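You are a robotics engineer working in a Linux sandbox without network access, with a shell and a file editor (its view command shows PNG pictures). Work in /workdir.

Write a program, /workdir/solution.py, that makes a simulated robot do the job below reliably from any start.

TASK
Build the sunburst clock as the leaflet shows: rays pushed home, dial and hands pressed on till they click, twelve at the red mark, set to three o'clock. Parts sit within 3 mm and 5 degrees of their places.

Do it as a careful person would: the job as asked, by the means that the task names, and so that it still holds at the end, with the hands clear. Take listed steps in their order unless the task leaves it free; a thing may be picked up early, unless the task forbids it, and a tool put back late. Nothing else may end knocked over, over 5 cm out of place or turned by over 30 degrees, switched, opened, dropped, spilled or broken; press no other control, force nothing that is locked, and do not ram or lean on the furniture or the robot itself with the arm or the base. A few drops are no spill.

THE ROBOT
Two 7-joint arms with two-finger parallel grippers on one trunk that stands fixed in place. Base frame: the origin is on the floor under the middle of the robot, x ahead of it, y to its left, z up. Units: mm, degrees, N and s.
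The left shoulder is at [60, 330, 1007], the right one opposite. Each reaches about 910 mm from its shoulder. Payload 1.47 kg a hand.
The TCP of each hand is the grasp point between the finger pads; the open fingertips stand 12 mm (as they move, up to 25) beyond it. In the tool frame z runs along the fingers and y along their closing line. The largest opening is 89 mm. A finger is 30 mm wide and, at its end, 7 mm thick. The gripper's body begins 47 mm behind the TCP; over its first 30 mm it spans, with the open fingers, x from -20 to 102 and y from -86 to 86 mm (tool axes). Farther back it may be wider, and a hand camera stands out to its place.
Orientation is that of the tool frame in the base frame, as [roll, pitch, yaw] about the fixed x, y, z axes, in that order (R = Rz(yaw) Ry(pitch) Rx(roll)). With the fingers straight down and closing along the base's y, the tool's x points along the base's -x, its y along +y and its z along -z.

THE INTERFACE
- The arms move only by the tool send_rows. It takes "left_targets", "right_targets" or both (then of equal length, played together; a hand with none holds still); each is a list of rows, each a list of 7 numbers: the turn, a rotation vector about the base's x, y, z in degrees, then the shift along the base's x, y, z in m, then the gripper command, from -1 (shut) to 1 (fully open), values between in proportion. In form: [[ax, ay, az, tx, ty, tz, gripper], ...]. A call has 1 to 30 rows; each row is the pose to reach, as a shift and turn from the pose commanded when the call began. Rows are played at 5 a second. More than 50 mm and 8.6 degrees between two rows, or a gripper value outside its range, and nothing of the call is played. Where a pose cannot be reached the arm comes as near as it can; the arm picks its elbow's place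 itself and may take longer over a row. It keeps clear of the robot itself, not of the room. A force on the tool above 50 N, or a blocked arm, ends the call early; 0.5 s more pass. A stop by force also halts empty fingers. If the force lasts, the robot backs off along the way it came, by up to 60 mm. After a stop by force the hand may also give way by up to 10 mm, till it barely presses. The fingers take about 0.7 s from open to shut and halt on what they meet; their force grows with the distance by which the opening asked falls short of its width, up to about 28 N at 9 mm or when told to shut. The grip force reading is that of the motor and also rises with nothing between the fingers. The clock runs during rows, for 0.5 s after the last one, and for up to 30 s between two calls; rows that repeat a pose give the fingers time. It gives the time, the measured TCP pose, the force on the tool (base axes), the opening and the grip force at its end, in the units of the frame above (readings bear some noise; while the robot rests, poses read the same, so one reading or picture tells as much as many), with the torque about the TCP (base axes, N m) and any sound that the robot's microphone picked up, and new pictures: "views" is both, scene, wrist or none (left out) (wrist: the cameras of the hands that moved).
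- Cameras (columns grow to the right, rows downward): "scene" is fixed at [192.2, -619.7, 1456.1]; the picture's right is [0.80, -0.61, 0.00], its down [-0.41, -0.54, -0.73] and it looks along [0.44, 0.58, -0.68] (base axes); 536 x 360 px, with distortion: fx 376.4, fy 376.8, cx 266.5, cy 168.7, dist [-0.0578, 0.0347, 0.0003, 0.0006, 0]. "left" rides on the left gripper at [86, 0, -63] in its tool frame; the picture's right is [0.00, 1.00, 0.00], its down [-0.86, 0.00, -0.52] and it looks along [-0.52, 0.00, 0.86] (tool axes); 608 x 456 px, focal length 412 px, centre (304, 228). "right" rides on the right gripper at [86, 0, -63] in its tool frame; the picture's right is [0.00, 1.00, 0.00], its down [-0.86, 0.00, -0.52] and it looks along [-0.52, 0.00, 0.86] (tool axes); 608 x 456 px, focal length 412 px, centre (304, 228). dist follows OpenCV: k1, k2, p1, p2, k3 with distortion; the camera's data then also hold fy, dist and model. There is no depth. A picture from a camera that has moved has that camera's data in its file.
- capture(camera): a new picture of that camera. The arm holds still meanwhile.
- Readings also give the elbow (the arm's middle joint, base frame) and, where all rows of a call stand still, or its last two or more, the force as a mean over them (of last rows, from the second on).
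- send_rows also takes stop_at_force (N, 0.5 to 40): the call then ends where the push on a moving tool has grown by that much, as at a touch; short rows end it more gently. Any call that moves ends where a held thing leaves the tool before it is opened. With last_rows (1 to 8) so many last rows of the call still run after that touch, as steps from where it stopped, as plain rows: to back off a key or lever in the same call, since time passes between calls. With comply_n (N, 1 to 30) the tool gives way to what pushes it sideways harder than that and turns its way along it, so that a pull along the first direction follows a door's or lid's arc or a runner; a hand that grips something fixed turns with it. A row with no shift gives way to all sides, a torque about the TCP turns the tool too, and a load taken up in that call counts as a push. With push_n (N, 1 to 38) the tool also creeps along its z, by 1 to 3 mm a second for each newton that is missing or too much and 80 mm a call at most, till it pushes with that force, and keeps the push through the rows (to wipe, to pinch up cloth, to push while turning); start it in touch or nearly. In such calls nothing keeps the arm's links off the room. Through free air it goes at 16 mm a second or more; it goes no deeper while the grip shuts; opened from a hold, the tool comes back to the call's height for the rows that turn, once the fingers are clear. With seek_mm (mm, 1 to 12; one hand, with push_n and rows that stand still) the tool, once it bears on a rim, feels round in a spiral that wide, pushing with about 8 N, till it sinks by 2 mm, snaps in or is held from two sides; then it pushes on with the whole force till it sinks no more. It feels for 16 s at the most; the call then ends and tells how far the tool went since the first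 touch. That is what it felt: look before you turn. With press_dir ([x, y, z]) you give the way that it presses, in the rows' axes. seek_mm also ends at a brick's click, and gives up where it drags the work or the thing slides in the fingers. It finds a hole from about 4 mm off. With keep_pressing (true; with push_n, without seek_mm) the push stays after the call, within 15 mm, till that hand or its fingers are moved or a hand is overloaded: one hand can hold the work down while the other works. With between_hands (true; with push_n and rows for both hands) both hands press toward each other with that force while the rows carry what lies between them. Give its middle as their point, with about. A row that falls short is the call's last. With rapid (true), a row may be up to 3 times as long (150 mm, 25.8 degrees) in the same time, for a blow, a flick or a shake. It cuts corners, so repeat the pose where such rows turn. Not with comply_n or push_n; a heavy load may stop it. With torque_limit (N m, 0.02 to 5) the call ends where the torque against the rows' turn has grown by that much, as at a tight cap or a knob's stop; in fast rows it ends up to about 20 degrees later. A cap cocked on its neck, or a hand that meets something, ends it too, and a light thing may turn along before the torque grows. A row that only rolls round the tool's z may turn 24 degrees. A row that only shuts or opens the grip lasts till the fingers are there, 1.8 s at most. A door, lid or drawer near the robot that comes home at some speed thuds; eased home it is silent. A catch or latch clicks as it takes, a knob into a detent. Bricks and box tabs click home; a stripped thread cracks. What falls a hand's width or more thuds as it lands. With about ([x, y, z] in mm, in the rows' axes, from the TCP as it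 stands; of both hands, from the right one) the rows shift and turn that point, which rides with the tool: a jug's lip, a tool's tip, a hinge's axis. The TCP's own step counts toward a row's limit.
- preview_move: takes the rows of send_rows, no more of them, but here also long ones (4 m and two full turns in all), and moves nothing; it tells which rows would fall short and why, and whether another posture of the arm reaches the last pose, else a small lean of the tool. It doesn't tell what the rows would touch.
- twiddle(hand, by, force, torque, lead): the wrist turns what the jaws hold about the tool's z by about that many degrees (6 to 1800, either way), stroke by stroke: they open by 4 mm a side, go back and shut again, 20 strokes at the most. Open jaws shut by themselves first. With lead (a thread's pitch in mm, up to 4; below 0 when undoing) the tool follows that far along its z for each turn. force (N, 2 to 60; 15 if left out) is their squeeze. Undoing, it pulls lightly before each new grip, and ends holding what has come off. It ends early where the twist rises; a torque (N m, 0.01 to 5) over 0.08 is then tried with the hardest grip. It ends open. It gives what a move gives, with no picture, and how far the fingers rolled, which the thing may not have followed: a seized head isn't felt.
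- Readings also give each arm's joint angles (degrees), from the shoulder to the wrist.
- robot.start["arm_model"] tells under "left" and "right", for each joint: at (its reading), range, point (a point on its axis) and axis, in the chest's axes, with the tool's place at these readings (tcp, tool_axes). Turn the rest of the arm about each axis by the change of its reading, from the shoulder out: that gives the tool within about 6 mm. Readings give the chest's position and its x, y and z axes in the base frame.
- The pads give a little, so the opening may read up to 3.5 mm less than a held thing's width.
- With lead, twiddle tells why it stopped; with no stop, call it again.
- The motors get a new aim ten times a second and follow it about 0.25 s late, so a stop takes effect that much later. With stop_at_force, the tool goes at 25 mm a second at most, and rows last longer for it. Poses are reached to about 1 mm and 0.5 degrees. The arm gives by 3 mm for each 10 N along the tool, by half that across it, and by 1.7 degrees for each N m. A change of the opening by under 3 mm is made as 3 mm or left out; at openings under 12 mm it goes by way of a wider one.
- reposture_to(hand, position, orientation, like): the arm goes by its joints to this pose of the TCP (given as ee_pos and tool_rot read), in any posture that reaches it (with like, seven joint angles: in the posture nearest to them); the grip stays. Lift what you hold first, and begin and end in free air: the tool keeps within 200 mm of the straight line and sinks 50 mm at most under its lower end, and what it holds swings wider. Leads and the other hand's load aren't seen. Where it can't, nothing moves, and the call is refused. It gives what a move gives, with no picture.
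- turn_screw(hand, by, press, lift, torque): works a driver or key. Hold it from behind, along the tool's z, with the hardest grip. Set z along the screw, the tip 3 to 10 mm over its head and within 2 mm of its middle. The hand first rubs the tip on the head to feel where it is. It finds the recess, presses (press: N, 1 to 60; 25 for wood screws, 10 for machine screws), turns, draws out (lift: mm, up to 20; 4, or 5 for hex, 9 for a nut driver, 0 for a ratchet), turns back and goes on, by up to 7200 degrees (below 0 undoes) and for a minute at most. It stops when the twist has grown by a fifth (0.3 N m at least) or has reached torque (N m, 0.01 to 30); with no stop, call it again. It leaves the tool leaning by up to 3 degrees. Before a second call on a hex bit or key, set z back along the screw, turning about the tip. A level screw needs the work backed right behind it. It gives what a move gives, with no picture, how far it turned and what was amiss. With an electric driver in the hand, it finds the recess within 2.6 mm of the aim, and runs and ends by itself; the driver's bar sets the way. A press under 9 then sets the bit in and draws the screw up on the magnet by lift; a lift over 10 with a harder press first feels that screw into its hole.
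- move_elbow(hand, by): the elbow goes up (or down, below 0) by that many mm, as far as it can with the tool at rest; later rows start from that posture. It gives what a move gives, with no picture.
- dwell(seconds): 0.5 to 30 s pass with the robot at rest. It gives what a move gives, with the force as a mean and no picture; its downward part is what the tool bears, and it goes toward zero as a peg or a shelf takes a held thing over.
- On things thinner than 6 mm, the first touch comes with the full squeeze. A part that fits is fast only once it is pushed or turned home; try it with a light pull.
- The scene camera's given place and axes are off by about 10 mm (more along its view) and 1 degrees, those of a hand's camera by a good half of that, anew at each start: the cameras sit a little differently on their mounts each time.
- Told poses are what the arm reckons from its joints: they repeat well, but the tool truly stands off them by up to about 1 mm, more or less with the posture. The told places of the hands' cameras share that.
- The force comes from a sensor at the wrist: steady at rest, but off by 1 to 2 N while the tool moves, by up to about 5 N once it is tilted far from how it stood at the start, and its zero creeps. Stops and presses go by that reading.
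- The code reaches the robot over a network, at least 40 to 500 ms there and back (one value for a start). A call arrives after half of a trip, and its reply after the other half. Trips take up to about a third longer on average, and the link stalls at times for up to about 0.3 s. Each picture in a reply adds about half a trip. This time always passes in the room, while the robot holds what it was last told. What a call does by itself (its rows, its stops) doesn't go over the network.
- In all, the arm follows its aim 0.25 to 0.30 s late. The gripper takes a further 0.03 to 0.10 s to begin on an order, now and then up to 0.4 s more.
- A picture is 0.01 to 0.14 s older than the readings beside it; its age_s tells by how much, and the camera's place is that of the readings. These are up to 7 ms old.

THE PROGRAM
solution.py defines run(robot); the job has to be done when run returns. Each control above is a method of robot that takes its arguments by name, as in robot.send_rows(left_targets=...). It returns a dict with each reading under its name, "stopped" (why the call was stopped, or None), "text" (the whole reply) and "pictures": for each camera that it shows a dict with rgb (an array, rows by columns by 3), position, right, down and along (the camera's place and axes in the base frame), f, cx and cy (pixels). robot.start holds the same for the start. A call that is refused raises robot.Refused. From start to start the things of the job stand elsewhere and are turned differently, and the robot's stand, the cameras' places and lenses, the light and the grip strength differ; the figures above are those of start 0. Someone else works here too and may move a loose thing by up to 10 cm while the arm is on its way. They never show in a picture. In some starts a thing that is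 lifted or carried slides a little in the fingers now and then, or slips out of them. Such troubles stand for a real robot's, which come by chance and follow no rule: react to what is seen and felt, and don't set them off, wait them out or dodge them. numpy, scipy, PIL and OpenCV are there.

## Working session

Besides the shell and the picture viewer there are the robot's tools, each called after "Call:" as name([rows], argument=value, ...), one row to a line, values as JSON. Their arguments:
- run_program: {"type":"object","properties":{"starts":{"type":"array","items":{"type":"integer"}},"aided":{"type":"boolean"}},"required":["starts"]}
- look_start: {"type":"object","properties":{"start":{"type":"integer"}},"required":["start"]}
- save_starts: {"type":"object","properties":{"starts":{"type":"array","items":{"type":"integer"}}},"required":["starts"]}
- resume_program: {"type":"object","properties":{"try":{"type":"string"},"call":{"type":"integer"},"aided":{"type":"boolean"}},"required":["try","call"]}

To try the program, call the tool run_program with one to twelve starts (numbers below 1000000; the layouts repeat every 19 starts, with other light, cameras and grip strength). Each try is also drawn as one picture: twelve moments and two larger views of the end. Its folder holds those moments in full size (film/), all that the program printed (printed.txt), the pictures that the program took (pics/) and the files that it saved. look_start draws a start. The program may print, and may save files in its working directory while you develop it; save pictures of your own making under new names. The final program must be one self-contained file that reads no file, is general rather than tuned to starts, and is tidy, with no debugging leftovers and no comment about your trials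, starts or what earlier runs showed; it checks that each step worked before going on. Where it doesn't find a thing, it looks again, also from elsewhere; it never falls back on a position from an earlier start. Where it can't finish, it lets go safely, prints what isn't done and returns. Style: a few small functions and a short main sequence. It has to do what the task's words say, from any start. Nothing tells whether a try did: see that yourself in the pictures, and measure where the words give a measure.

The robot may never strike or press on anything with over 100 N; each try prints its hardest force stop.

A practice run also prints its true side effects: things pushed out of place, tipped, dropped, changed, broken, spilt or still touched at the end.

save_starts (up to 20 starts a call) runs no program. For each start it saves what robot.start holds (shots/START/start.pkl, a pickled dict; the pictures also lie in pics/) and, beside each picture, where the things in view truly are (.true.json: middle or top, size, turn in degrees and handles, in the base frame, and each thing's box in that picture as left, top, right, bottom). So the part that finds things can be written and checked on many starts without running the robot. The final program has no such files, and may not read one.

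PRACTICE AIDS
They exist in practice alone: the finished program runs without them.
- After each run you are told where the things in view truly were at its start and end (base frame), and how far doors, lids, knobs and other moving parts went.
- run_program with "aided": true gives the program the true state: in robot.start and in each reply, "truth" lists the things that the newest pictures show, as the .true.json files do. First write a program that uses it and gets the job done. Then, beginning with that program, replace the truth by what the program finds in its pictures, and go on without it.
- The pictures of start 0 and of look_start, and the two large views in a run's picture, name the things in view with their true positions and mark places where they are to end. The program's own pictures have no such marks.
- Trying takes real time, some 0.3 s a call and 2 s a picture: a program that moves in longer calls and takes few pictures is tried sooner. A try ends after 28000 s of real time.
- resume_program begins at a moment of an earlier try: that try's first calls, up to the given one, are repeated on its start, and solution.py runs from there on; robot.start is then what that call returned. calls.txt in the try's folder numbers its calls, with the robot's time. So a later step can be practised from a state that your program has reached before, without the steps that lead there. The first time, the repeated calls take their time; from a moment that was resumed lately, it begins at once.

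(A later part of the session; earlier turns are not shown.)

View /workdir/w/a.png

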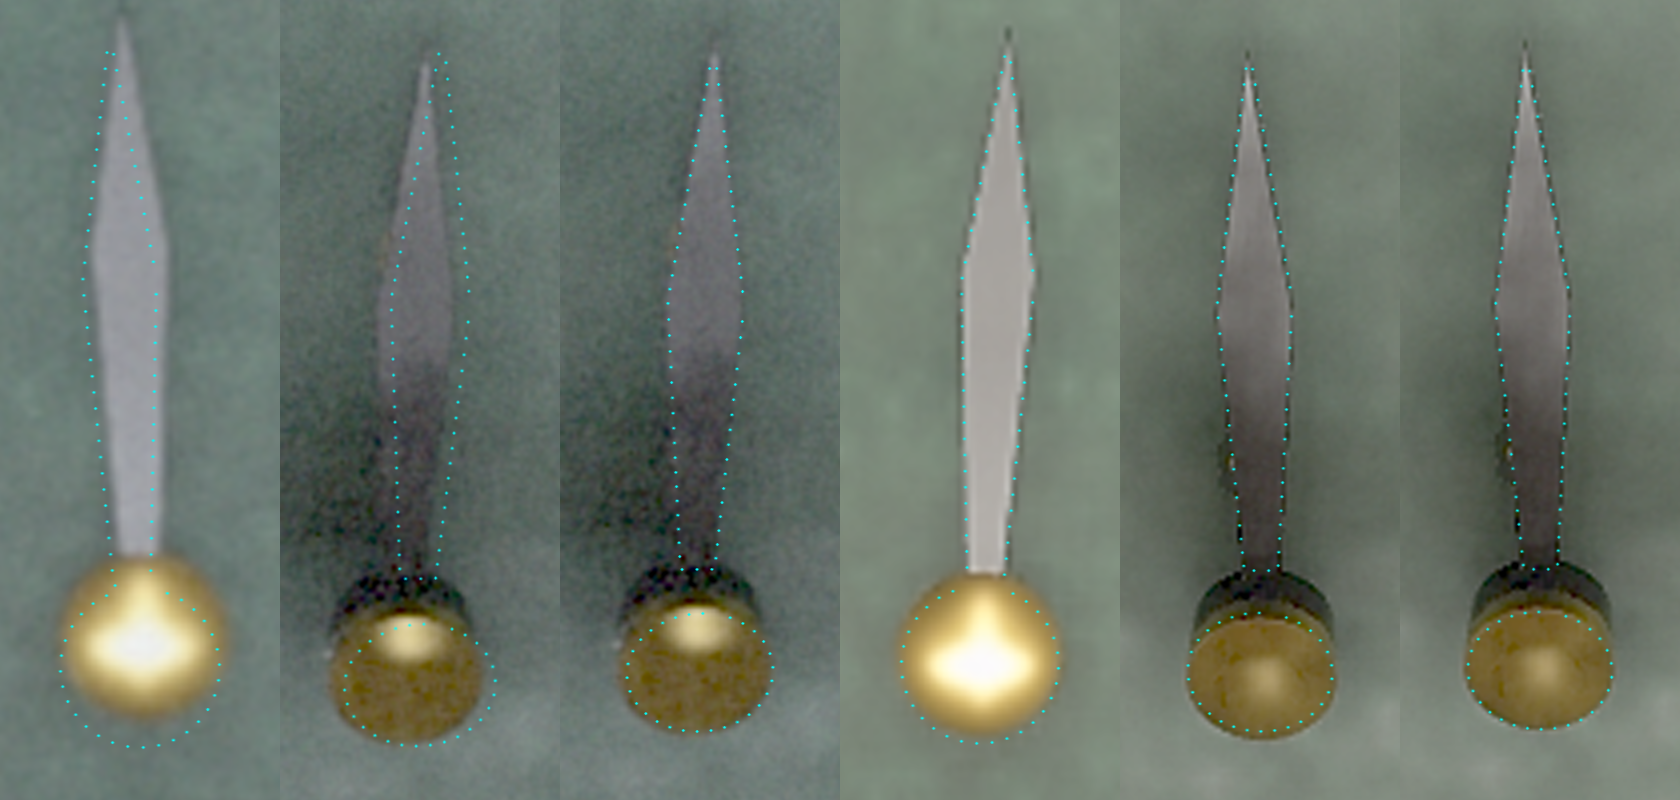

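```bash
cd /workdir; ls; wc -l s/*.py; cat s/b_shapes.py
```

```text
dev_wrapper.txt
pics
runs
s
shots
solution.py
start0
w
   297 s/a_base.py
   113 s/b_shapes.py
   240 s/c_vision.py
   205 s/d_survey.py
    32 s/dev.py
   168 s/e_handling.py
     4 s/ed.py
   255 s/f_rays.py
   182 s/g_face.py
    73 s/hooks.py
    43 s/rp.py
    19 s/t1.py
    32 s/t10.py
    12 s/t11.py
    22 s/t12.py
    20 s/t13.py
     9 s/t14.py
    11 s/t15.py
     7 s/t16.py
    11 s/t17.py
    10 s/t18.py
    10 s/t19.py
    22 s/t2.py
    18 s/t20.py
    13 s/t21.py
    16 s/t22.py
    12 s/t23.py
    17 s/t24.py
    15 s/t25.py
    15 s/t26.py
    19 s/t27.py
    14 s/t28.py
    16 s/t29.py
    57 s/t3.py
    20 s/t30.py
    11 s/t31.py
    27 s/t32.py
    22 s/t33.py
    20 s/t34.py
    37 s/t35.py
     9 s/t36.py
    24 s/t37.py
    10 s/t38.py
    15 s/t39.py
    19 s/t4.py
    28 s/t40.py
     7 s/t41.py
    23 s/t42.py
    12 s/t43.py
    19 s/t44.py
    16 s/t45.py
    22 s/t46.py
    11 s/t47.py
    29 s/t48.py
    20 s/t49.py
    22 s/t5.py
    23 s/t50.py
    10 s/t51.py
     9 s/t6.py
    14 s/t7.py
    15 s/t8.py
    10 s/t9.py
    82 s/tape.py
    48 s/z_main.py
  2643 total

# ---------------------------------------------------------------- the parts

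EDGE, TICK, ANY_COLOUR = 0, 1, 2    # an edge of the part's colour, a thin dark line, an edge of any colour


def turned(profile, axis):
    """Surface points of a convex body of revolution, from (position, radius) pairs."""
    angles = np.arange(32) * np.pi / 16
    points = np.array([(s, r * np.cos(a), r * np.sin(a)) for s, r in profile for a in angles])
    return np.roll(points, axis, 1)


def slab(sections, bevel=0.0, z=0.0):
    """Corners of a convex bar, from (x, half width, half thickness) sections."""
    return np.array([(x, a * (w - i), z + b * (t - j)) for x, w, t in sections
                     for a in (1, -1) for b in (1, -1) for i, j in ((0, bevel), (bevel, 0))], float)


def strokes(starts, ends, count, z=0.0, sort=EDGE):
    """Rows of (point, direction, sort of line) along straight lines."""
    return np.array([(*(a + (b - a) * t), z, *unit(b - a), 0, sort)
                     for a, b in zip(np.array(starts, float), np.array(ends, float))
                     for t in np.linspace(0.12, 0.88, count)])


def polygon(corners, count, z=0.0):
    return strokes(corners, np.roll(corners, -1, 0), count, z)


def face(sections, count, z):
    """The rim of a flat top, from (x, half width) sections."""
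    return polygon([*sections, *[(x, -w) for x, w in sections[::-1]]], count, z)


def ring(radius, z, count):
    return np.array([(*(radius * along(a) + z * UP), *along(a + 90), 0) for a in np.arange(count) * 360 / count])


def ticks(headings, inner, outer, count):
    ways = np.array([along(a)[:2] for a in headings])
    return strokes(ways * inner, ways * outer, count, sort=TICK)


@dataclass(eq=False)
class Kind:
    """A sort of part. Its origin is on the line where it is gripped, its x axis points to its tip or red mark."""
    name: str
    looks: list             # (colour that sets it off from its ground, its rough height over the table there)
    doubt: tuple            # of a first guess at its shift and turn
    plain: float            # the score from which it counts as seen
    count: int = 4          # guesses to follow up in one picture
    pieces: tuple = ()      # convex bodies, seen by their outline
    lines: np.ndarray = field(default_factory=lambda: np.zeros((0, 7)))
    red: float = 0          # radius of its red mark
    width: float = 0        # where it is gripped
    opening: float = 0      # of the jaws that go round it
    grip: float = 0         # height of the gripped point over the origin
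    swing: float = 0        # turn of the grip away from the part's x axis
    ahead: float = 0        # shift of the grip from the origin, along the jaws
    under: float = 0        # how far the fingers may go under the origin
    home: float = 0         # rays: radius of the origin when pushed home; else its height over the drum
    lying: float = 0        # rays: height of the origin when lying on the table
    sag: float = 0          # rays: tilt when lying on the table

    def hold(self, part):
        """The frame in which the jaws go round a part of this kind."""
        return part @ Pose(self.ahead * along(self.swing), spin(self.swing))

    def other_holds(self):
        """Other ways to grip it, with the jaws barely open."""
        return [replace(self, opening=hold.get("width", self.width) + 7, **hold) for hold in OTHER_HOLDS.get(self, ())]


RUDDY, YELLOW, NOT_GREEN, DARK = (1, -2, 1), (0, 1, -1), (1, -1, 0), (-0.3, -0.3, -0.3)
DRUM_HEIGHT = 24
BALL = [(41 - 9 * np.cos(a), 9 * np.sin(a)) for a in np.linspace(0, np.pi, 15)]
CAP = [(5.5, 6.9), (9, 6.9), (10.5, 0.3)]
DRUM_MARKS = np.vstack([polygon([(28, 28), (-28, 28), (-28, -28), (28, -28)], 14),
                        polygon([(59, 0), (34, 11), (34, -11)], 7)])
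DIAL_MARKS = np.vstack([ticks([30, 60, 120, 150, 210, 240, 300, 330], 42, 59, 6), ticks([90, 180, 270], 52, 59, 3),
                        polygon([(48.5, 0), (59.5, 4), (59.5, -4)], 3)])

DRUM = Kind("drum", [(None, DRUM_HEIGHT)], (4, 4, 4, 0.3, 0.3, 3), 0.75, red=43, width=9.9, opening=36,
            lines=np.vstack([DRUM_MARKS, ring(61.5, -0.5, 48)]))
DIAL = Kind("dial", [(None, 20)], (5, 5, 6, 8, 6, 3), 0.75, red=56, width=21.5, opening=42, grip=6, home=4,
            lines=np.vstack([DIAL_MARKS, ring(61.5, 1.0, 48)]))
WALNUT = Kind("walnut ray", [(RUDDY, 20), (DARK, 7), (None, 7)], (4, 4, 6, 2, 3, 3), 0.62, 10,
              width=24, opening=36, under=13, home=98, lying=4.5,
              lines=np.vstack([face([(-35.7, 6.3), (0, 11.8), (38, 6.8), (75.7, 1.8)], 10, 4.3),
                               strokes([(-59.8, 4.8), (-38, -4.8), (-59.8, -4.8)],
                                       [(-38, 4.8), (-59.8, -4.8), (-59.8, 4.8)], 10, 2.5, ANY_COLOUR)]))
ON_EDGE = Kind("walnut ray on its edge", [(RUDDY, 26), (DARK, 12)], (4, 4, 6, 0.5, 5, 3), 0.62, 24,
               width=9, opening=24, grip=1, under=13, lying=11.5,
               pieces=[slab([(-35.7, 4.5, 6.3), (0, 4.5, 11.8), (75.7, 4.5, 1.8)]),
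                       slab([(-59.8, 2.5, 4.8), (-35.7, 2.5, 4.8)])])
ROD = Kind("brass rod", [(YELLOW, 14)], (4, 4, 6, 2, 4, 3), 0.6, 14,
           width=12.4, opening=20, under=11, home=100, lying=7.0, sag=2.8,
           pieces=[turned(profile, 0) for profile in (
               [(-64, 1.5), (-62, 3), (-40, 3)], [(-40, 5), (-35.5, 5), (-32.5, 2.5)], [(-32.5, 2.5), (33, 2.5)],
               [(-12.5, 2.5), (-9, 6.2), (9, 6.2), (12.5, 2.5)], BALL)])
HOUR = Kind("hour hand", [(NOT_GREEN, 8), (DARK, 0), (DARK, 29)], (3, 3, 2, 0.1, 0.1, 4), 0.7,
            width=15.6, opening=32, grip=5, home=14.5,
            pieces=[turned([(0.5, 7.6), (8.5, 7.6)], 2), slab([(6, 2.4, 0.6), (23.5, 4.5, 0.6), (38, 0.2, 0.6)], z=1.9)])
MINUTE = Kind("minute hand", [(NOT_GREEN, 8), (DARK, 0), (DARK, 29)], (3, 3, 2, 0.1, 0.1, 4), 0.7,
              width=14, opening=32, grip=5, home=22.5,
              pieces=[turned(CAP, 2), slab([(7, 1.6, 0.6), (34, 3.25, 0.6), (54, 0.2, 0.6)], z=1.4)])
HUB_HOLDS = [dict(swing=swing, ahead=ahead, under=-2 if swing else 0)
             for swing, ahead in product((0, 45, 90, 135), (-10, 0, 10))]
OTHER_HOLDS = {
    WALNUT: [dict(ahead=ahead, width=width) for ahead, width in ((0, 24), (-52, 9.6), (32, 19.2), (56, 13))],
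    ROD: [dict(ahead=ahead, width=width) for ahead, width in ((0, 12.4), (-56, 6))],
    HOUR: HUB_HOLDS, MINUTE: HUB_HOLDS}
```

```bash
cd /workdir; cat s/a_base.py s/c_vision.py
```

```text
"""Builds the sunburst clock: walnut rays, brass rods, dial, hour hand, minute hand.

Lengths are in mm, angles in degrees, forces in N, places in the base frame.
"""
from contextlib import suppress
from dataclasses import dataclass, field, replace
from itertools import chain, product

import cv2
import numpy as np
from scipy import fft, ndimage
from scipy.optimize import least_squares
from scipy.spatial.transform import Rotation


class Setback(Exception):
    """A step did not work; it may be tried again."""


# ---------------------------------------------------------------- geometry

UP = np.array([0.0, 0.0, 1.0])
FLIP = np.diag([1.0, -1.0, -1.0])


def turn(vector):
    return Rotation.from_rotvec(vector, degrees=True).as_matrix()


def turn_vector(axes):
    return Rotation.from_matrix(axes).as_rotvec(degrees=True)


def spin(angle):
    return turn(angle * UP)


def along(heading):
    return spin(heading)[:, 0]


def heading_of(vector):
    return np.degrees(np.arctan2(vector[1], vector[0]))


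def wrap(angle, period=360):
    return (angle + period / 2) % period - period / 2


def unit(vectors):
    return vectors / np.maximum(np.linalg.norm(vectors, axis=-1, keepdims=True), 1e-9)


def apart(a, b):
    """Distance seen from above."""
    return np.linalg.norm(np.asarray(a)[..., :2] - np.asarray(b)[..., :2], axis=-1)


def at_height(point, z):
    return np.array([point[0], point[1], z])


def tilt_of(normal):
    """Rotation vector that takes the vertical to this direction."""
    return unit(np.cross(UP, normal)) * np.degrees(np.arccos(np.clip(normal[2], -1, 1)))


def tool_axes(camera_side, lean=0.0, toward=0.0):
    """Fingers down and leaning toward a heading, with the camera on the given side."""
    return turn(-lean * along(toward + 90)) @ spin(camera_side) @ FLIP


def heading_and_tilt(axes):
    tilt = tilt_of(axes[:, 2])
    return heading_of(turn(-tilt) @ axes[:, 0]), tilt


class Pose:
    def __init__(self, place, axes):
        self.place, self.axes = np.array(place, float), axes
        self.score = 0.0

    @property
    def heading(self):
        return heading_of(self.axes[:, 0])

    def __call__(self, points):
        return self.place + np.asarray(points, float) @ self.axes.T

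    def __matmul__(self, other):
        return Pose(self(other.place), self.axes @ other.axes)

    def inverse(self):
        return Pose(-self.place @ self.axes, self.axes.T)

    def local(self, points):
        return (points - self.place) @ self.axes

    def nudged(self, change):
        """Shifted by change[:3] and turned by change[3:], in its own axes."""
        return Pose(self(change[:3]), self.axes @ turn(change[3:]))

    def shifted(self, shift):
        return Pose(self.place + shift, self.axes)


# ---------------------------------------------------------------- the robot

CAMERA_PLACE = np.array([86.0, 0.0, -63.0])
CAMERA_AXES = Rotation.from_matrix([[0, 1, 0], [-0.8566, 0, -0.5161], [-0.5161, 0, 0.8566]]).as_matrix()
CAMERA_SLANT = 31.0
WIDE_OPEN = 88.8
UPRIGHT_REACH = 715
STILL = (np.zeros(3), np.zeros(3))


def fingertip(gap):
    """How far the fingertips stand beyond the TCP."""
    return np.interp(gap, [0, 24, 50, 70, 89], [24.6, 25.5, 23.0, 19.0, 12.6])


def has_click(sounds):
    return any("snap" in sound or "click" in sound for sound in sounds)


class Arm:
    """One arm with its gripper and camera. Both arms share the dict of readings and the list of sounds."""

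    def __init__(self, robot, name, readings, sounds):
        self.robot, self.name, self.readings, self.sounds = robot, name, readings, sounds
        self.side = 1 if name == "left" else -1
        self.shoulder = np.array([60.0, 330.0 * self.side, 1007.0])
        self.partner = None
        self.opening = WIDE_OPEN
        self.source = None      # pose in which it took what it carries
        self.trouble = []       # places where its work was broken off
        self.mount = np.zeros(6)
        self.wound = self.outward(self.tcp) + self.side * self.joints[6]
        self.track_heading()

    def read(self, key):
        return np.array(self.readings[f"{self.name}_{key}"], float)

    @property
    def tcp(self):
        return self.read("ee_pos")

    @property
    def pose(self):
        return Pose(self.tcp, Rotation.from_euler("xyz", self.read("tool_rot"), degrees=True).as_matrix())

    @property
    def joints(self):
        return self.read("joint angles")

    @property
    def gap(self):
        return float(self.read("finger_gap"))

    def outward(self, point):
        return heading_of(point - self.shoulder)

    def reaches(self, point, fingers):
        """Can the fingers get down to this point on the table, pointing that way?"""
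        lean = np.degrees(np.arcsin(fingers @ along(self.outward(point))))
        reach = np.interp(lean, [-45, 0, 20, 30, 40, 50], [470, UPRIGHT_REACH, 795, 828, 857, 875])
        return apart(point, self.shoulder) <= reach

    def least_lean(self, point, heading, lean=0):
        """The most upright axes, leaning toward a heading, with which the fingers reach a point."""
        while lean < 45 and not self.reaches(point, tool_axes(heading, lean, heading)[:, 2]):
            lean += 5
        return tool_axes(heading, lean, heading)

    def track_heading(self):
        """Keeps the camera's side as an angle that counts whole turns."""
        self.wound += wrap(heading_and_tilt(self.pose.axes @ FLIP)[0] - self.wound)

    def rows(self, steps):
        grip = self.opening / WIDE_OPEN * 2 - 1
        return {f"{self.name}_targets": [[*map(float, rotation), *map(float, shift / 1000), grip]
                                         for rotation, shift in steps]}

    def play(self, steps, **options):
        """Plays (turn, shift) steps. True if they ran to their end."""
        reply = self.robot.send_rows(**self.rows(steps), **options)
        self.readings.update(reply)
        self.sounds.append(str(reply.get("heard")))
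        self.track_heading()
        return not reply["stopped"]

    def move(self, goal):
        """Goes straight to a pose, turning the wrist the way round that its joint allows. True if it got there."""
        heading, tilt = heading_and_tilt(goal.axes @ FLIP)
        heading = self.wound + wrap(heading - self.wound)
        twist = heading - self.outward(goal.place)
        if abs(twist) > 182 and abs(heading - self.wound) > 15:
            heading -= 360 * np.sign(twist)
        for _ in range(3):
            if self.joints[3] < 15:         # the elbow is overstretched
                self.reposture()
            start = self.pose
            shift, swing, leaning = goal.place - start.place, heading - self.wound, tilt_of(-start.axes[:, 2])
            count = int(max(np.linalg.norm(shift) / 35, (abs(swing) + np.linalg.norm(tilt - leaning)) / 8.4)) + 1
            parts = np.arange(1, count + 1)[:20] / count
            ways = [turn(leaning + (tilt - leaning) * t) @ tool_axes(self.wound + swing * t) for t in parts]
            if not self.play([(turn_vector(way @ start.axes.T), shift * t) for way, t in zip(ways, parts)]):
                return False
            missed = np.linalg.norm(start.place + shift * parts[-1] - self.tcp)
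            if count <= 20 and missed < 4 or missed > 12:
                return missed < 4 and abs(heading - self.wound) < 4
        return False

    def go(self, goal):
        if not self.move(goal):
            raise Setback(self.readings["stopped"] or f"the {self.name} hand did not get where it was sent")

    def ease(self, goal, **options):
        """A short move that ends slowly. True if it ran to its end."""
        shift, rotation = goal.place - self.tcp, turn_vector(goal.axes @ self.pose.axes.T)
        count = min(int(max(np.linalg.norm(shift), np.linalg.norm(rotation)) / 3) + 2, 28)
        parts = [*(1 - np.linspace(1, 0, count + 1)[1:] ** 2), 1]
        return self.play([(rotation * t, shift * t) for t in parts], **options)

    def settle(self, goal):
        """A short move that is corrected until the readings match."""
        for _ in range(3):
            if not self.ease(goal):
                raise Setback(f"the {self.name} hand was stopped")
            if np.linalg.norm(goal.place - self.tcp) < 0.7:
                return

    def feel(self, goal):
        """A short move that ends at a touch. Gives the way that was left."""
        self.ease(goal, stop_at_force=4)
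        return np.linalg.norm(goal.place - self.tcp)

    def probe(self, tool, way, offsets):
        """Tries to advance from a pose, shifted by one offset after another. True once nothing is in the way."""
        for offset in offsets:
            self.settle(tool.shifted(offset))
            idle, heard = self.steady_force(), len(self.sounds)
            arrived = self.ease(self.pose.shifted(way), stop_at_force=6)
            if arrived and (idle - self.steady_force()) @ unit(way) < 1.5 or has_click(self.sounds[heard:]):
                return True
            self.ease(self.pose.shifted(-way))
        return False

    def jaws(self, opening):
        self.opening, self.source = opening, None
        self.play([STILL])

    def grip(self, kind):
        self.jaws(0)
        if not -3.5 < self.gap - kind.width < 4:
            raise Setback(f"the fingers missed the {kind.name}")

    def steady_force(self):
        self.play([STILL] * 2)
        return self.read("wrist_force")

    def view(self):
        self.play([STILL], views="wrist")
        return View(self.readings["pictures"][self.name], self, (self, self.partner))

    def reposture(self):
        """Brings the arm into its usual posture, elbow bent and over the arm's line; the tool returns to its pose."""
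        outward = self.outward(self.tcp)
        like = [-self.side * outward, 20, 0, max(self.joints[3], 60), 0, 50, self.side * (self.wound - outward)]
        with suppress(self.robot.Refused):
            self.readings.update(self.robot.reposture_to(
                hand=self.name, position=self.tcp.tolist(), orientation=self.read("tool_rot").tolist(),
                like=[float(angle) for angle in like]))

    def untwist(self):
        """High over the table, undoes the drift of the shoulder's and forearm's joints toward their ends."""
        if max(abs(self.joints[[0, 2, 4]])) > 70 and self.tcp[2] > 850:
            self.reposture()

    def look_at(self, point, distance, axes):
        self.move(Pose(point - axes @ (CAMERA_AXES[2] * distance + CAMERA_PLACE), axes))
        self.untwist()
        return self.view()

    def look_down(self, point, height):
        self.opening = WIDE_OPEN
        return self.look_at(point, height, tool_axes(0, CAMERA_SLANT, 0))

    def rise(self, z):
        if self.tcp[2] < z - 3:
            self.go(Pose(at_height(self.tcp, z), self.pose.axes))

    def park(self):
        place = np.array([590, 450 * self.side, 950])
        if np.linalg.norm(place - self.tcp) > 10:
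            self.move(Pose(place, tool_axes(np.clip(self.wound, -120, 120))))
            self.untwist()

# ---------------------------------------------------------------- seeing


def hull_of(pixels):
    return cv2.convexHull(pixels.astype(np.float32), returnPoints=False)[:, 0]


def depth_in(corners, pixels):
    """How far pixels lie inside a convex outline."""
    sides = unit(np.roll(corners, -1, 0) - corners)
    normals = np.stack([-sides[:, 1], sides[:, 0]])
    return (pixels @ normals - (corners * normals.T).sum(1)).min(1)


def sample(image, pixels):
    pixels = pixels.astype(np.float32)
    return cv2.remap(image, pixels[..., 0], pixels[..., 1], cv2.INTER_LINEAR)


class View:
    """A wrist camera's picture and the pose of the tool that took it. Fingers of the listed arms are masked."""

    def __init__(self, picture, arm, masked):
        self.picture = picture
        self.rgb = np.asarray(picture["rgb"], np.float32)
        self.focal = picture["f"]
        self.centre = np.array([picture["cx"], picture["cy"]]) - 0.5
        self.tool = arm.pose
        self.set_mount(arm.mount)
        self.tone = np.log(self.rgb + 16)
        gx, gy = (ndimage.gaussian_filter(self.tone, (1, 1, 0), order) for order in ((0, 1, 0), (1, 0, 0)))
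        self.slopes = gx + 1j * gy
        square = ndimage.gaussian_filter((self.slopes ** 2).sum(2), 0.7)
        self.grain = square / (abs(square) + 0.04 ** 2)
        self.clear = np.pad(np.ones(np.array(square.shape) - 4, np.float32), 2)
        for hand, side in product(masked, (1, -1)):
            self.hide(hand.pose([(x, side * (hand.gap / 2 + y), fingertip(hand.gap) - back) for x in (15, -15)
                                 for back, thick in ((0, 7), (20, 14), (60, 24)) for y in (0, thick)]))

    def set_mount(self, mount):
        self.place = self.tool(CAMERA_PLACE + mount[:3])
        self.axes = turn(mount[3:]) @ CAMERA_AXES @ self.tool.axes.T

    def hide(self, corners):
        """Leaves out what lies behind a convex body."""
        if ((corners - self.place) @ self.axes[2]).min() > 20:
            pixels = self.project(corners)
            outline = np.rint(pixels[hull_of(pixels)]).astype(np.int32)
            cv2.fillConvexPoly(self.clear, outline, 0)
            cv2.polylines(self.clear, [outline], True, 0, 4)
            self.grain *= self.clear

    def project(self, points):
        seen = (points - self.place) @ self.axes.T
        return self.centre + self.focal * seen[..., :2] / np.maximum(seen[..., 2:], 1.0)

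    def sight(self, pixel):
        return (pixel - self.centre) / self.focal @ self.axes[:2] + self.axes[2]

    def on_level(self, pixel, z):
        sight = self.sight(pixel)
        return self.place + sight * (z - self.place[2]) / min(sight[2], -0.05)

    def shading(self, tint):
        """Points across each edge to the side that has more of a colour."""
        slope = self.slopes @ np.array(tint, np.float32)
        return slope / np.hypot(abs(slope), 0.025) * self.clear

    def colour(self, points, tint):
        return np.median(sample(self.tone, self.project(points)[None])[0] @ tint)

    def green(self, pose, x, y):
        """Does a mat show at this place in a pose's frame?"""
        return self.colour(pose([(x + k, y, 0) for k in (-2, 0, 2)]), NOT_GREEN) < -0.08

    def clutter(self, kind, part):
        """How many edges show where the fingers would come down."""
        spots = kind.hold(part)([(x, side * (kind.opening / 2 + y), 3)
                                 for x, y, side in product(range(-15, 16, 2), range(8), (1, -1))])
        return sample(abs(self.slopes).sum(2), self.project(spots)[None]).mean()

    def outline(self, kind, pose):
        """Rows of (point, direction, sort of line) that should show, in the part's axes."""
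        hulls = [piece[hull_of(self.project(pose(piece)))] for piece in kind.pieces]
        flat = [self.project(pose(hull)) for hull in hulls]
        step = max(2.0, self.focal * 1.5 / np.linalg.norm(pose.place - self.place))
        rows = [kind.lines]
        for hull, corners in zip(hulls, flat):
            way = np.r_[0, np.cumsum(np.linalg.norm(np.roll(corners, -1, 0) - corners, axis=1))]
            stops = np.linspace(0, way[-1], int(min(way[-1] / step, 200)) + 4)[1:-1]
            i = np.searchsorted(way, stops) - 1
            sides = (np.roll(hull, -1, 0) - hull)[i]
            points = hull[i] + sides * ((stops - way[i]) / (way[i + 1] - way[i]))[:, None]
            pixels, free = self.project(pose(points)), np.ones(len(points), bool)
            for other in flat:
                if other is not corners:
                    free &= depth_in(other, pixels) < -1
            rows.append(np.c_[points, unit(sides), 0 * stops][free])
        return np.vstack(rows)

    def trace(self, rows, pose):
        """Pixels and inward normals of an outline."""
        pixels = self.project(pose(rows[:, :3]))
        ahead = unit(self.project(pose(rows[:, :3] + 0.1 * rows[:, 3:6])) - pixels)
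        return pixels, np.stack([-ahead[:, 1], ahead[:, 0]], 1)

    def edges(self, rows, pose, reach):
        """The outline's points that have an edge within reach, with that edge's pixels and normals."""
        pixels, normals = self.trace(rows, pose)
        across = np.arange(-reach - 3, reach + 3.1, 0.5)
        line = pixels[:, None] + across[:, None] * normals[:, None]
        sideways = normals[:, None, ::-1] * [1, -1]
        profile = sum(sample(self.rgb, line + k * sideways) for k in (-1.5, -0.5, 0.5, 1.5)) / 4
        slope = np.linalg.norm(ndimage.gaussian_filter1d(profile, 1.6, 1, 1), axis=2) * 2
        dip = ndimage.gaussian_filter1d(profile.mean(2), 3.0, 1, 2) * 12
        strength = np.where(rows[:, 6:] == TICK, dip, slope)
        best = np.argmax((strength * (1 - 0.4 * (across / (reach + 1)) ** 2))[:, 6:-6], 1) + 6
        before, peak, after = (strength[np.arange(len(best)), best + k] for k in (-1, 0, 1))
        offset = across[best] + 0.25 * np.clip((before - after) / np.minimum(before - 2 * peak + after, -1e-6), -2, 2)
        found = pixels + offset[:, None] * normals
        good = (peak > 0.03 * (profile.mean((1, 2)) + 16)) & (sample(self.clear, found[None])[0] > 0.9)
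        return rows[good, :3], found[good], normals[good]

    def agreement(self, kind, pose, tint=None):
        """Near 1 where edges (of that colour, if one is given) run along the whole outline, near 0 by chance."""
        rows = self.outline(kind, pose)
        pixels, normals = self.trace(rows[rows[:, 6] == EDGE] if tint else rows, pose)
        flow, power = (self.shading(tint), 1) if tint else (self.grain, 2)
        votes = sample(np.dstack([flow.real, flow.imag]), pixels[None])[0] @ [1, 1j]
        shown = max(sample(self.clear, pixels[None]).sum(), 0.6 * len(pixels))
        return (votes * (normals @ [1, -1j]) ** power).real.sum() / shown

    def red_heading(self, kind, place):
        """Where the red mark lies round a drum or dial."""
        headings = np.arange(0, 360, 2.0)
        points = place + kind.red * np.array([along(a) for a in headings])
        red, green, blue = sample(self.rgb, self.project(points)[None])[0].T
        redness = (red - 2 * green + blue) / (red + green + blue + 40)
        return headings[np.argmax(ndimage.gaussian_filter1d(redness, 1.5, mode="wrap"))]


def misses(view, seen, pose):
    points, pixels, normals = seen
    return ((view.project(pose(points)) - pixels) * normals).sum(1)


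def refine(views, kind, guess, doubt, start):
    """Draws a pose onto the pictures' edges. Doubt: how far its shift and turn may be off."""
    change = np.array(start, float)
    stiffness = 1 / np.square(doubt, dtype=float)
    widest = np.clip(2.5 * views[-1].focal / np.linalg.norm(guess.place - views[-1].place), 2, 5)
    for reach in np.rint(2 * np.interp(range(5), [0, 3], [widest, 2])) / 2:
        pose = guess.nudged(change)
        seen = [view.edges(view.outline(kind, pose), pose, reach) for view in views]

        def errors(trial):
            moved = guess.nudged(trial)
            return np.concatenate([misses(view, s, moved) for view, s in zip(views, seen)])

        slopes = np.array([(errors(change + d) - errors(change)) * 100 for d in np.eye(6) / 100]).T
        for _ in range(3):
            error = errors(change)
            weight = 1 / (1 + (error * 4 / reach) ** 2) / reach ** 2
            change -= np.linalg.solve(slopes.T @ (slopes * weight[:, None]) + np.diag(stiffness),
                                      slopes.T @ (weight * error) + stiffness * change)
    pose = guess.nudged(change)
    pose.score = min(view.agreement(kind, pose) for view in views)
    return pose


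def crossing(views, place, pixel):
    """Where the last view's sight line through a pixel passes the first view's through a place, or its level."""
    first, last = views[0], views[-1]
    ways = np.c_[unit(last.sight(pixel)), unit(first.place - place), np.zeros(3)]
    level = last.on_level(pixel, place[2])
    if first is last or abs(ways[:, 0] @ ways[:, 1]) > 0.98:
        return level
    return level + ways[:, 0] * np.linalg.lstsq(ways, place - level, rcond=None)[0][0]


def locate(views, kind, guess, doubt, tries=3):
    """Finds a part near a guess, first by sliding its outline over the last picture."""
    view = views[-1]
    span = 2 * int(max(doubt[:2]) * view.focal / np.linalg.norm(guess.place - view.place)) + 2
    shifts = np.array(list(product(range(-span, span + 1, 2), repeat=2)))
    soft = np.pad(ndimage.gaussian_filter(view.grain, 1.0), 1)
    rows = view.outline(kind, guess)[::1 if kind.red else 2]
    yaws = 3.0 * np.arange(-(2 * doubt[5] // 3), 2 * doubt[5] // 3 + 1)
    options = []
    for pitch, yaw in product((-20, -10, 0, 10, 20) if doubt[4] > 8 else (0,), yaws):
        pixels, normals = view.trace(rows, guess.nudged(np.array([0, 0, 0, 0, pitch, yaw])))
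        at = np.clip(np.rint(pixels + shifts[:, None] + 1).astype(int), 0, np.array(soft.shape[::-1]) - 1)
        votes = (soft[at[..., 1], at[..., 0]] @ (normals @ [1, -1j]) ** 2).real
        place = crossing(views, guess.place, view.project(guess.place) + shifts[np.argmax(votes)])
        options.append((votes.max(), np.r_[(place - guess.place) @ guess.axes, 0, pitch, yaw]))
    options.sort(key=lambda option: -option[0])
    return max((refine(views, kind, guess, doubt, start) for _, start in options[:tries]), key=lambda pose: pose.score)


def candidates(view, kind, tint, z, count):
    """Likely poses of a part anywhere in a picture taken from straight above."""
    flow, power = (view.shading(tint), 1) if tint else (view.grain, 2)
    soft = ndimage.gaussian_filter(flow, 1.0)[::2, ::2]
    size = [fft.next_fast_len(n + 60) for n in soft.shape]
    spectrum = fft.fft2(soft, size)
    middle = view.on_level(view.centre, z)
    rows = view.outline(kind, Pose(middle, np.eye(3)))
    rows = rows[rows[:, 6] == EDGE] if tint else rows
    headings = np.arange(0, 90 if kind.red else 360, 4.0)
    votes = []
    for heading in headings:
        pixels, normals = view.trace(rows, Pose(middle, spin(heading)))
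        at = np.rint((pixels - view.centre) / 2).astype(int)
        stencil = np.zeros(size, np.complex64)
        np.add.at(stencil, (at[:, 1] % size[0], at[:, 0] % size[1]), (normals @ [1, 1j]) ** power / len(rows))
        votes.append(fft.ifft2(spectrum * fft.fft2(stencil).conj()).real[:soft.shape[0], :soft.shape[1]])
    best, which = np.max(votes, 0), np.argmax(votes, 0)
    peaks = np.argwhere((best == ndimage.maximum_filter(best, 7)) & (best > 0.15))
    for peak in sorted(peaks, key=lambda peak: -best[tuple(peak)])[:count]:
        place = view.on_level(2.0 * peak[::-1], z)
        yield Pose(place, spin(view.red_heading(kind, place) if kind.red else headings[which[tuple(peak)]]))


def overlaps(part, other):
    return (abs(part.local(other.place)[:2]) < [50, 7]).all()


def detect(view, kind, table, slack=0.0):
    """The parts of a kind that a picture from straight above shows, best first."""
    found, kept = [], []
    for tint, height in kind.looks:
        handicap = 0 if tint or kind.red else 0.15      # plain edges fit a slim outline by chance
        for guess in candidates(view, kind, tint, table + height, kind.count):
            found.append(locate([view], kind, guess, kind.doubt, 1))
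            found[-1].score = (found[-1].score + view.agreement(kind, found[-1], tint)) / 2 - handicap
    for pose in sorted(found, key=lambda pose: -pose.score):
        if pose.score > kind.plain - slack and not any(overlaps(other, pose) for other in kept):
            kept.append(pose)
    return kept
```

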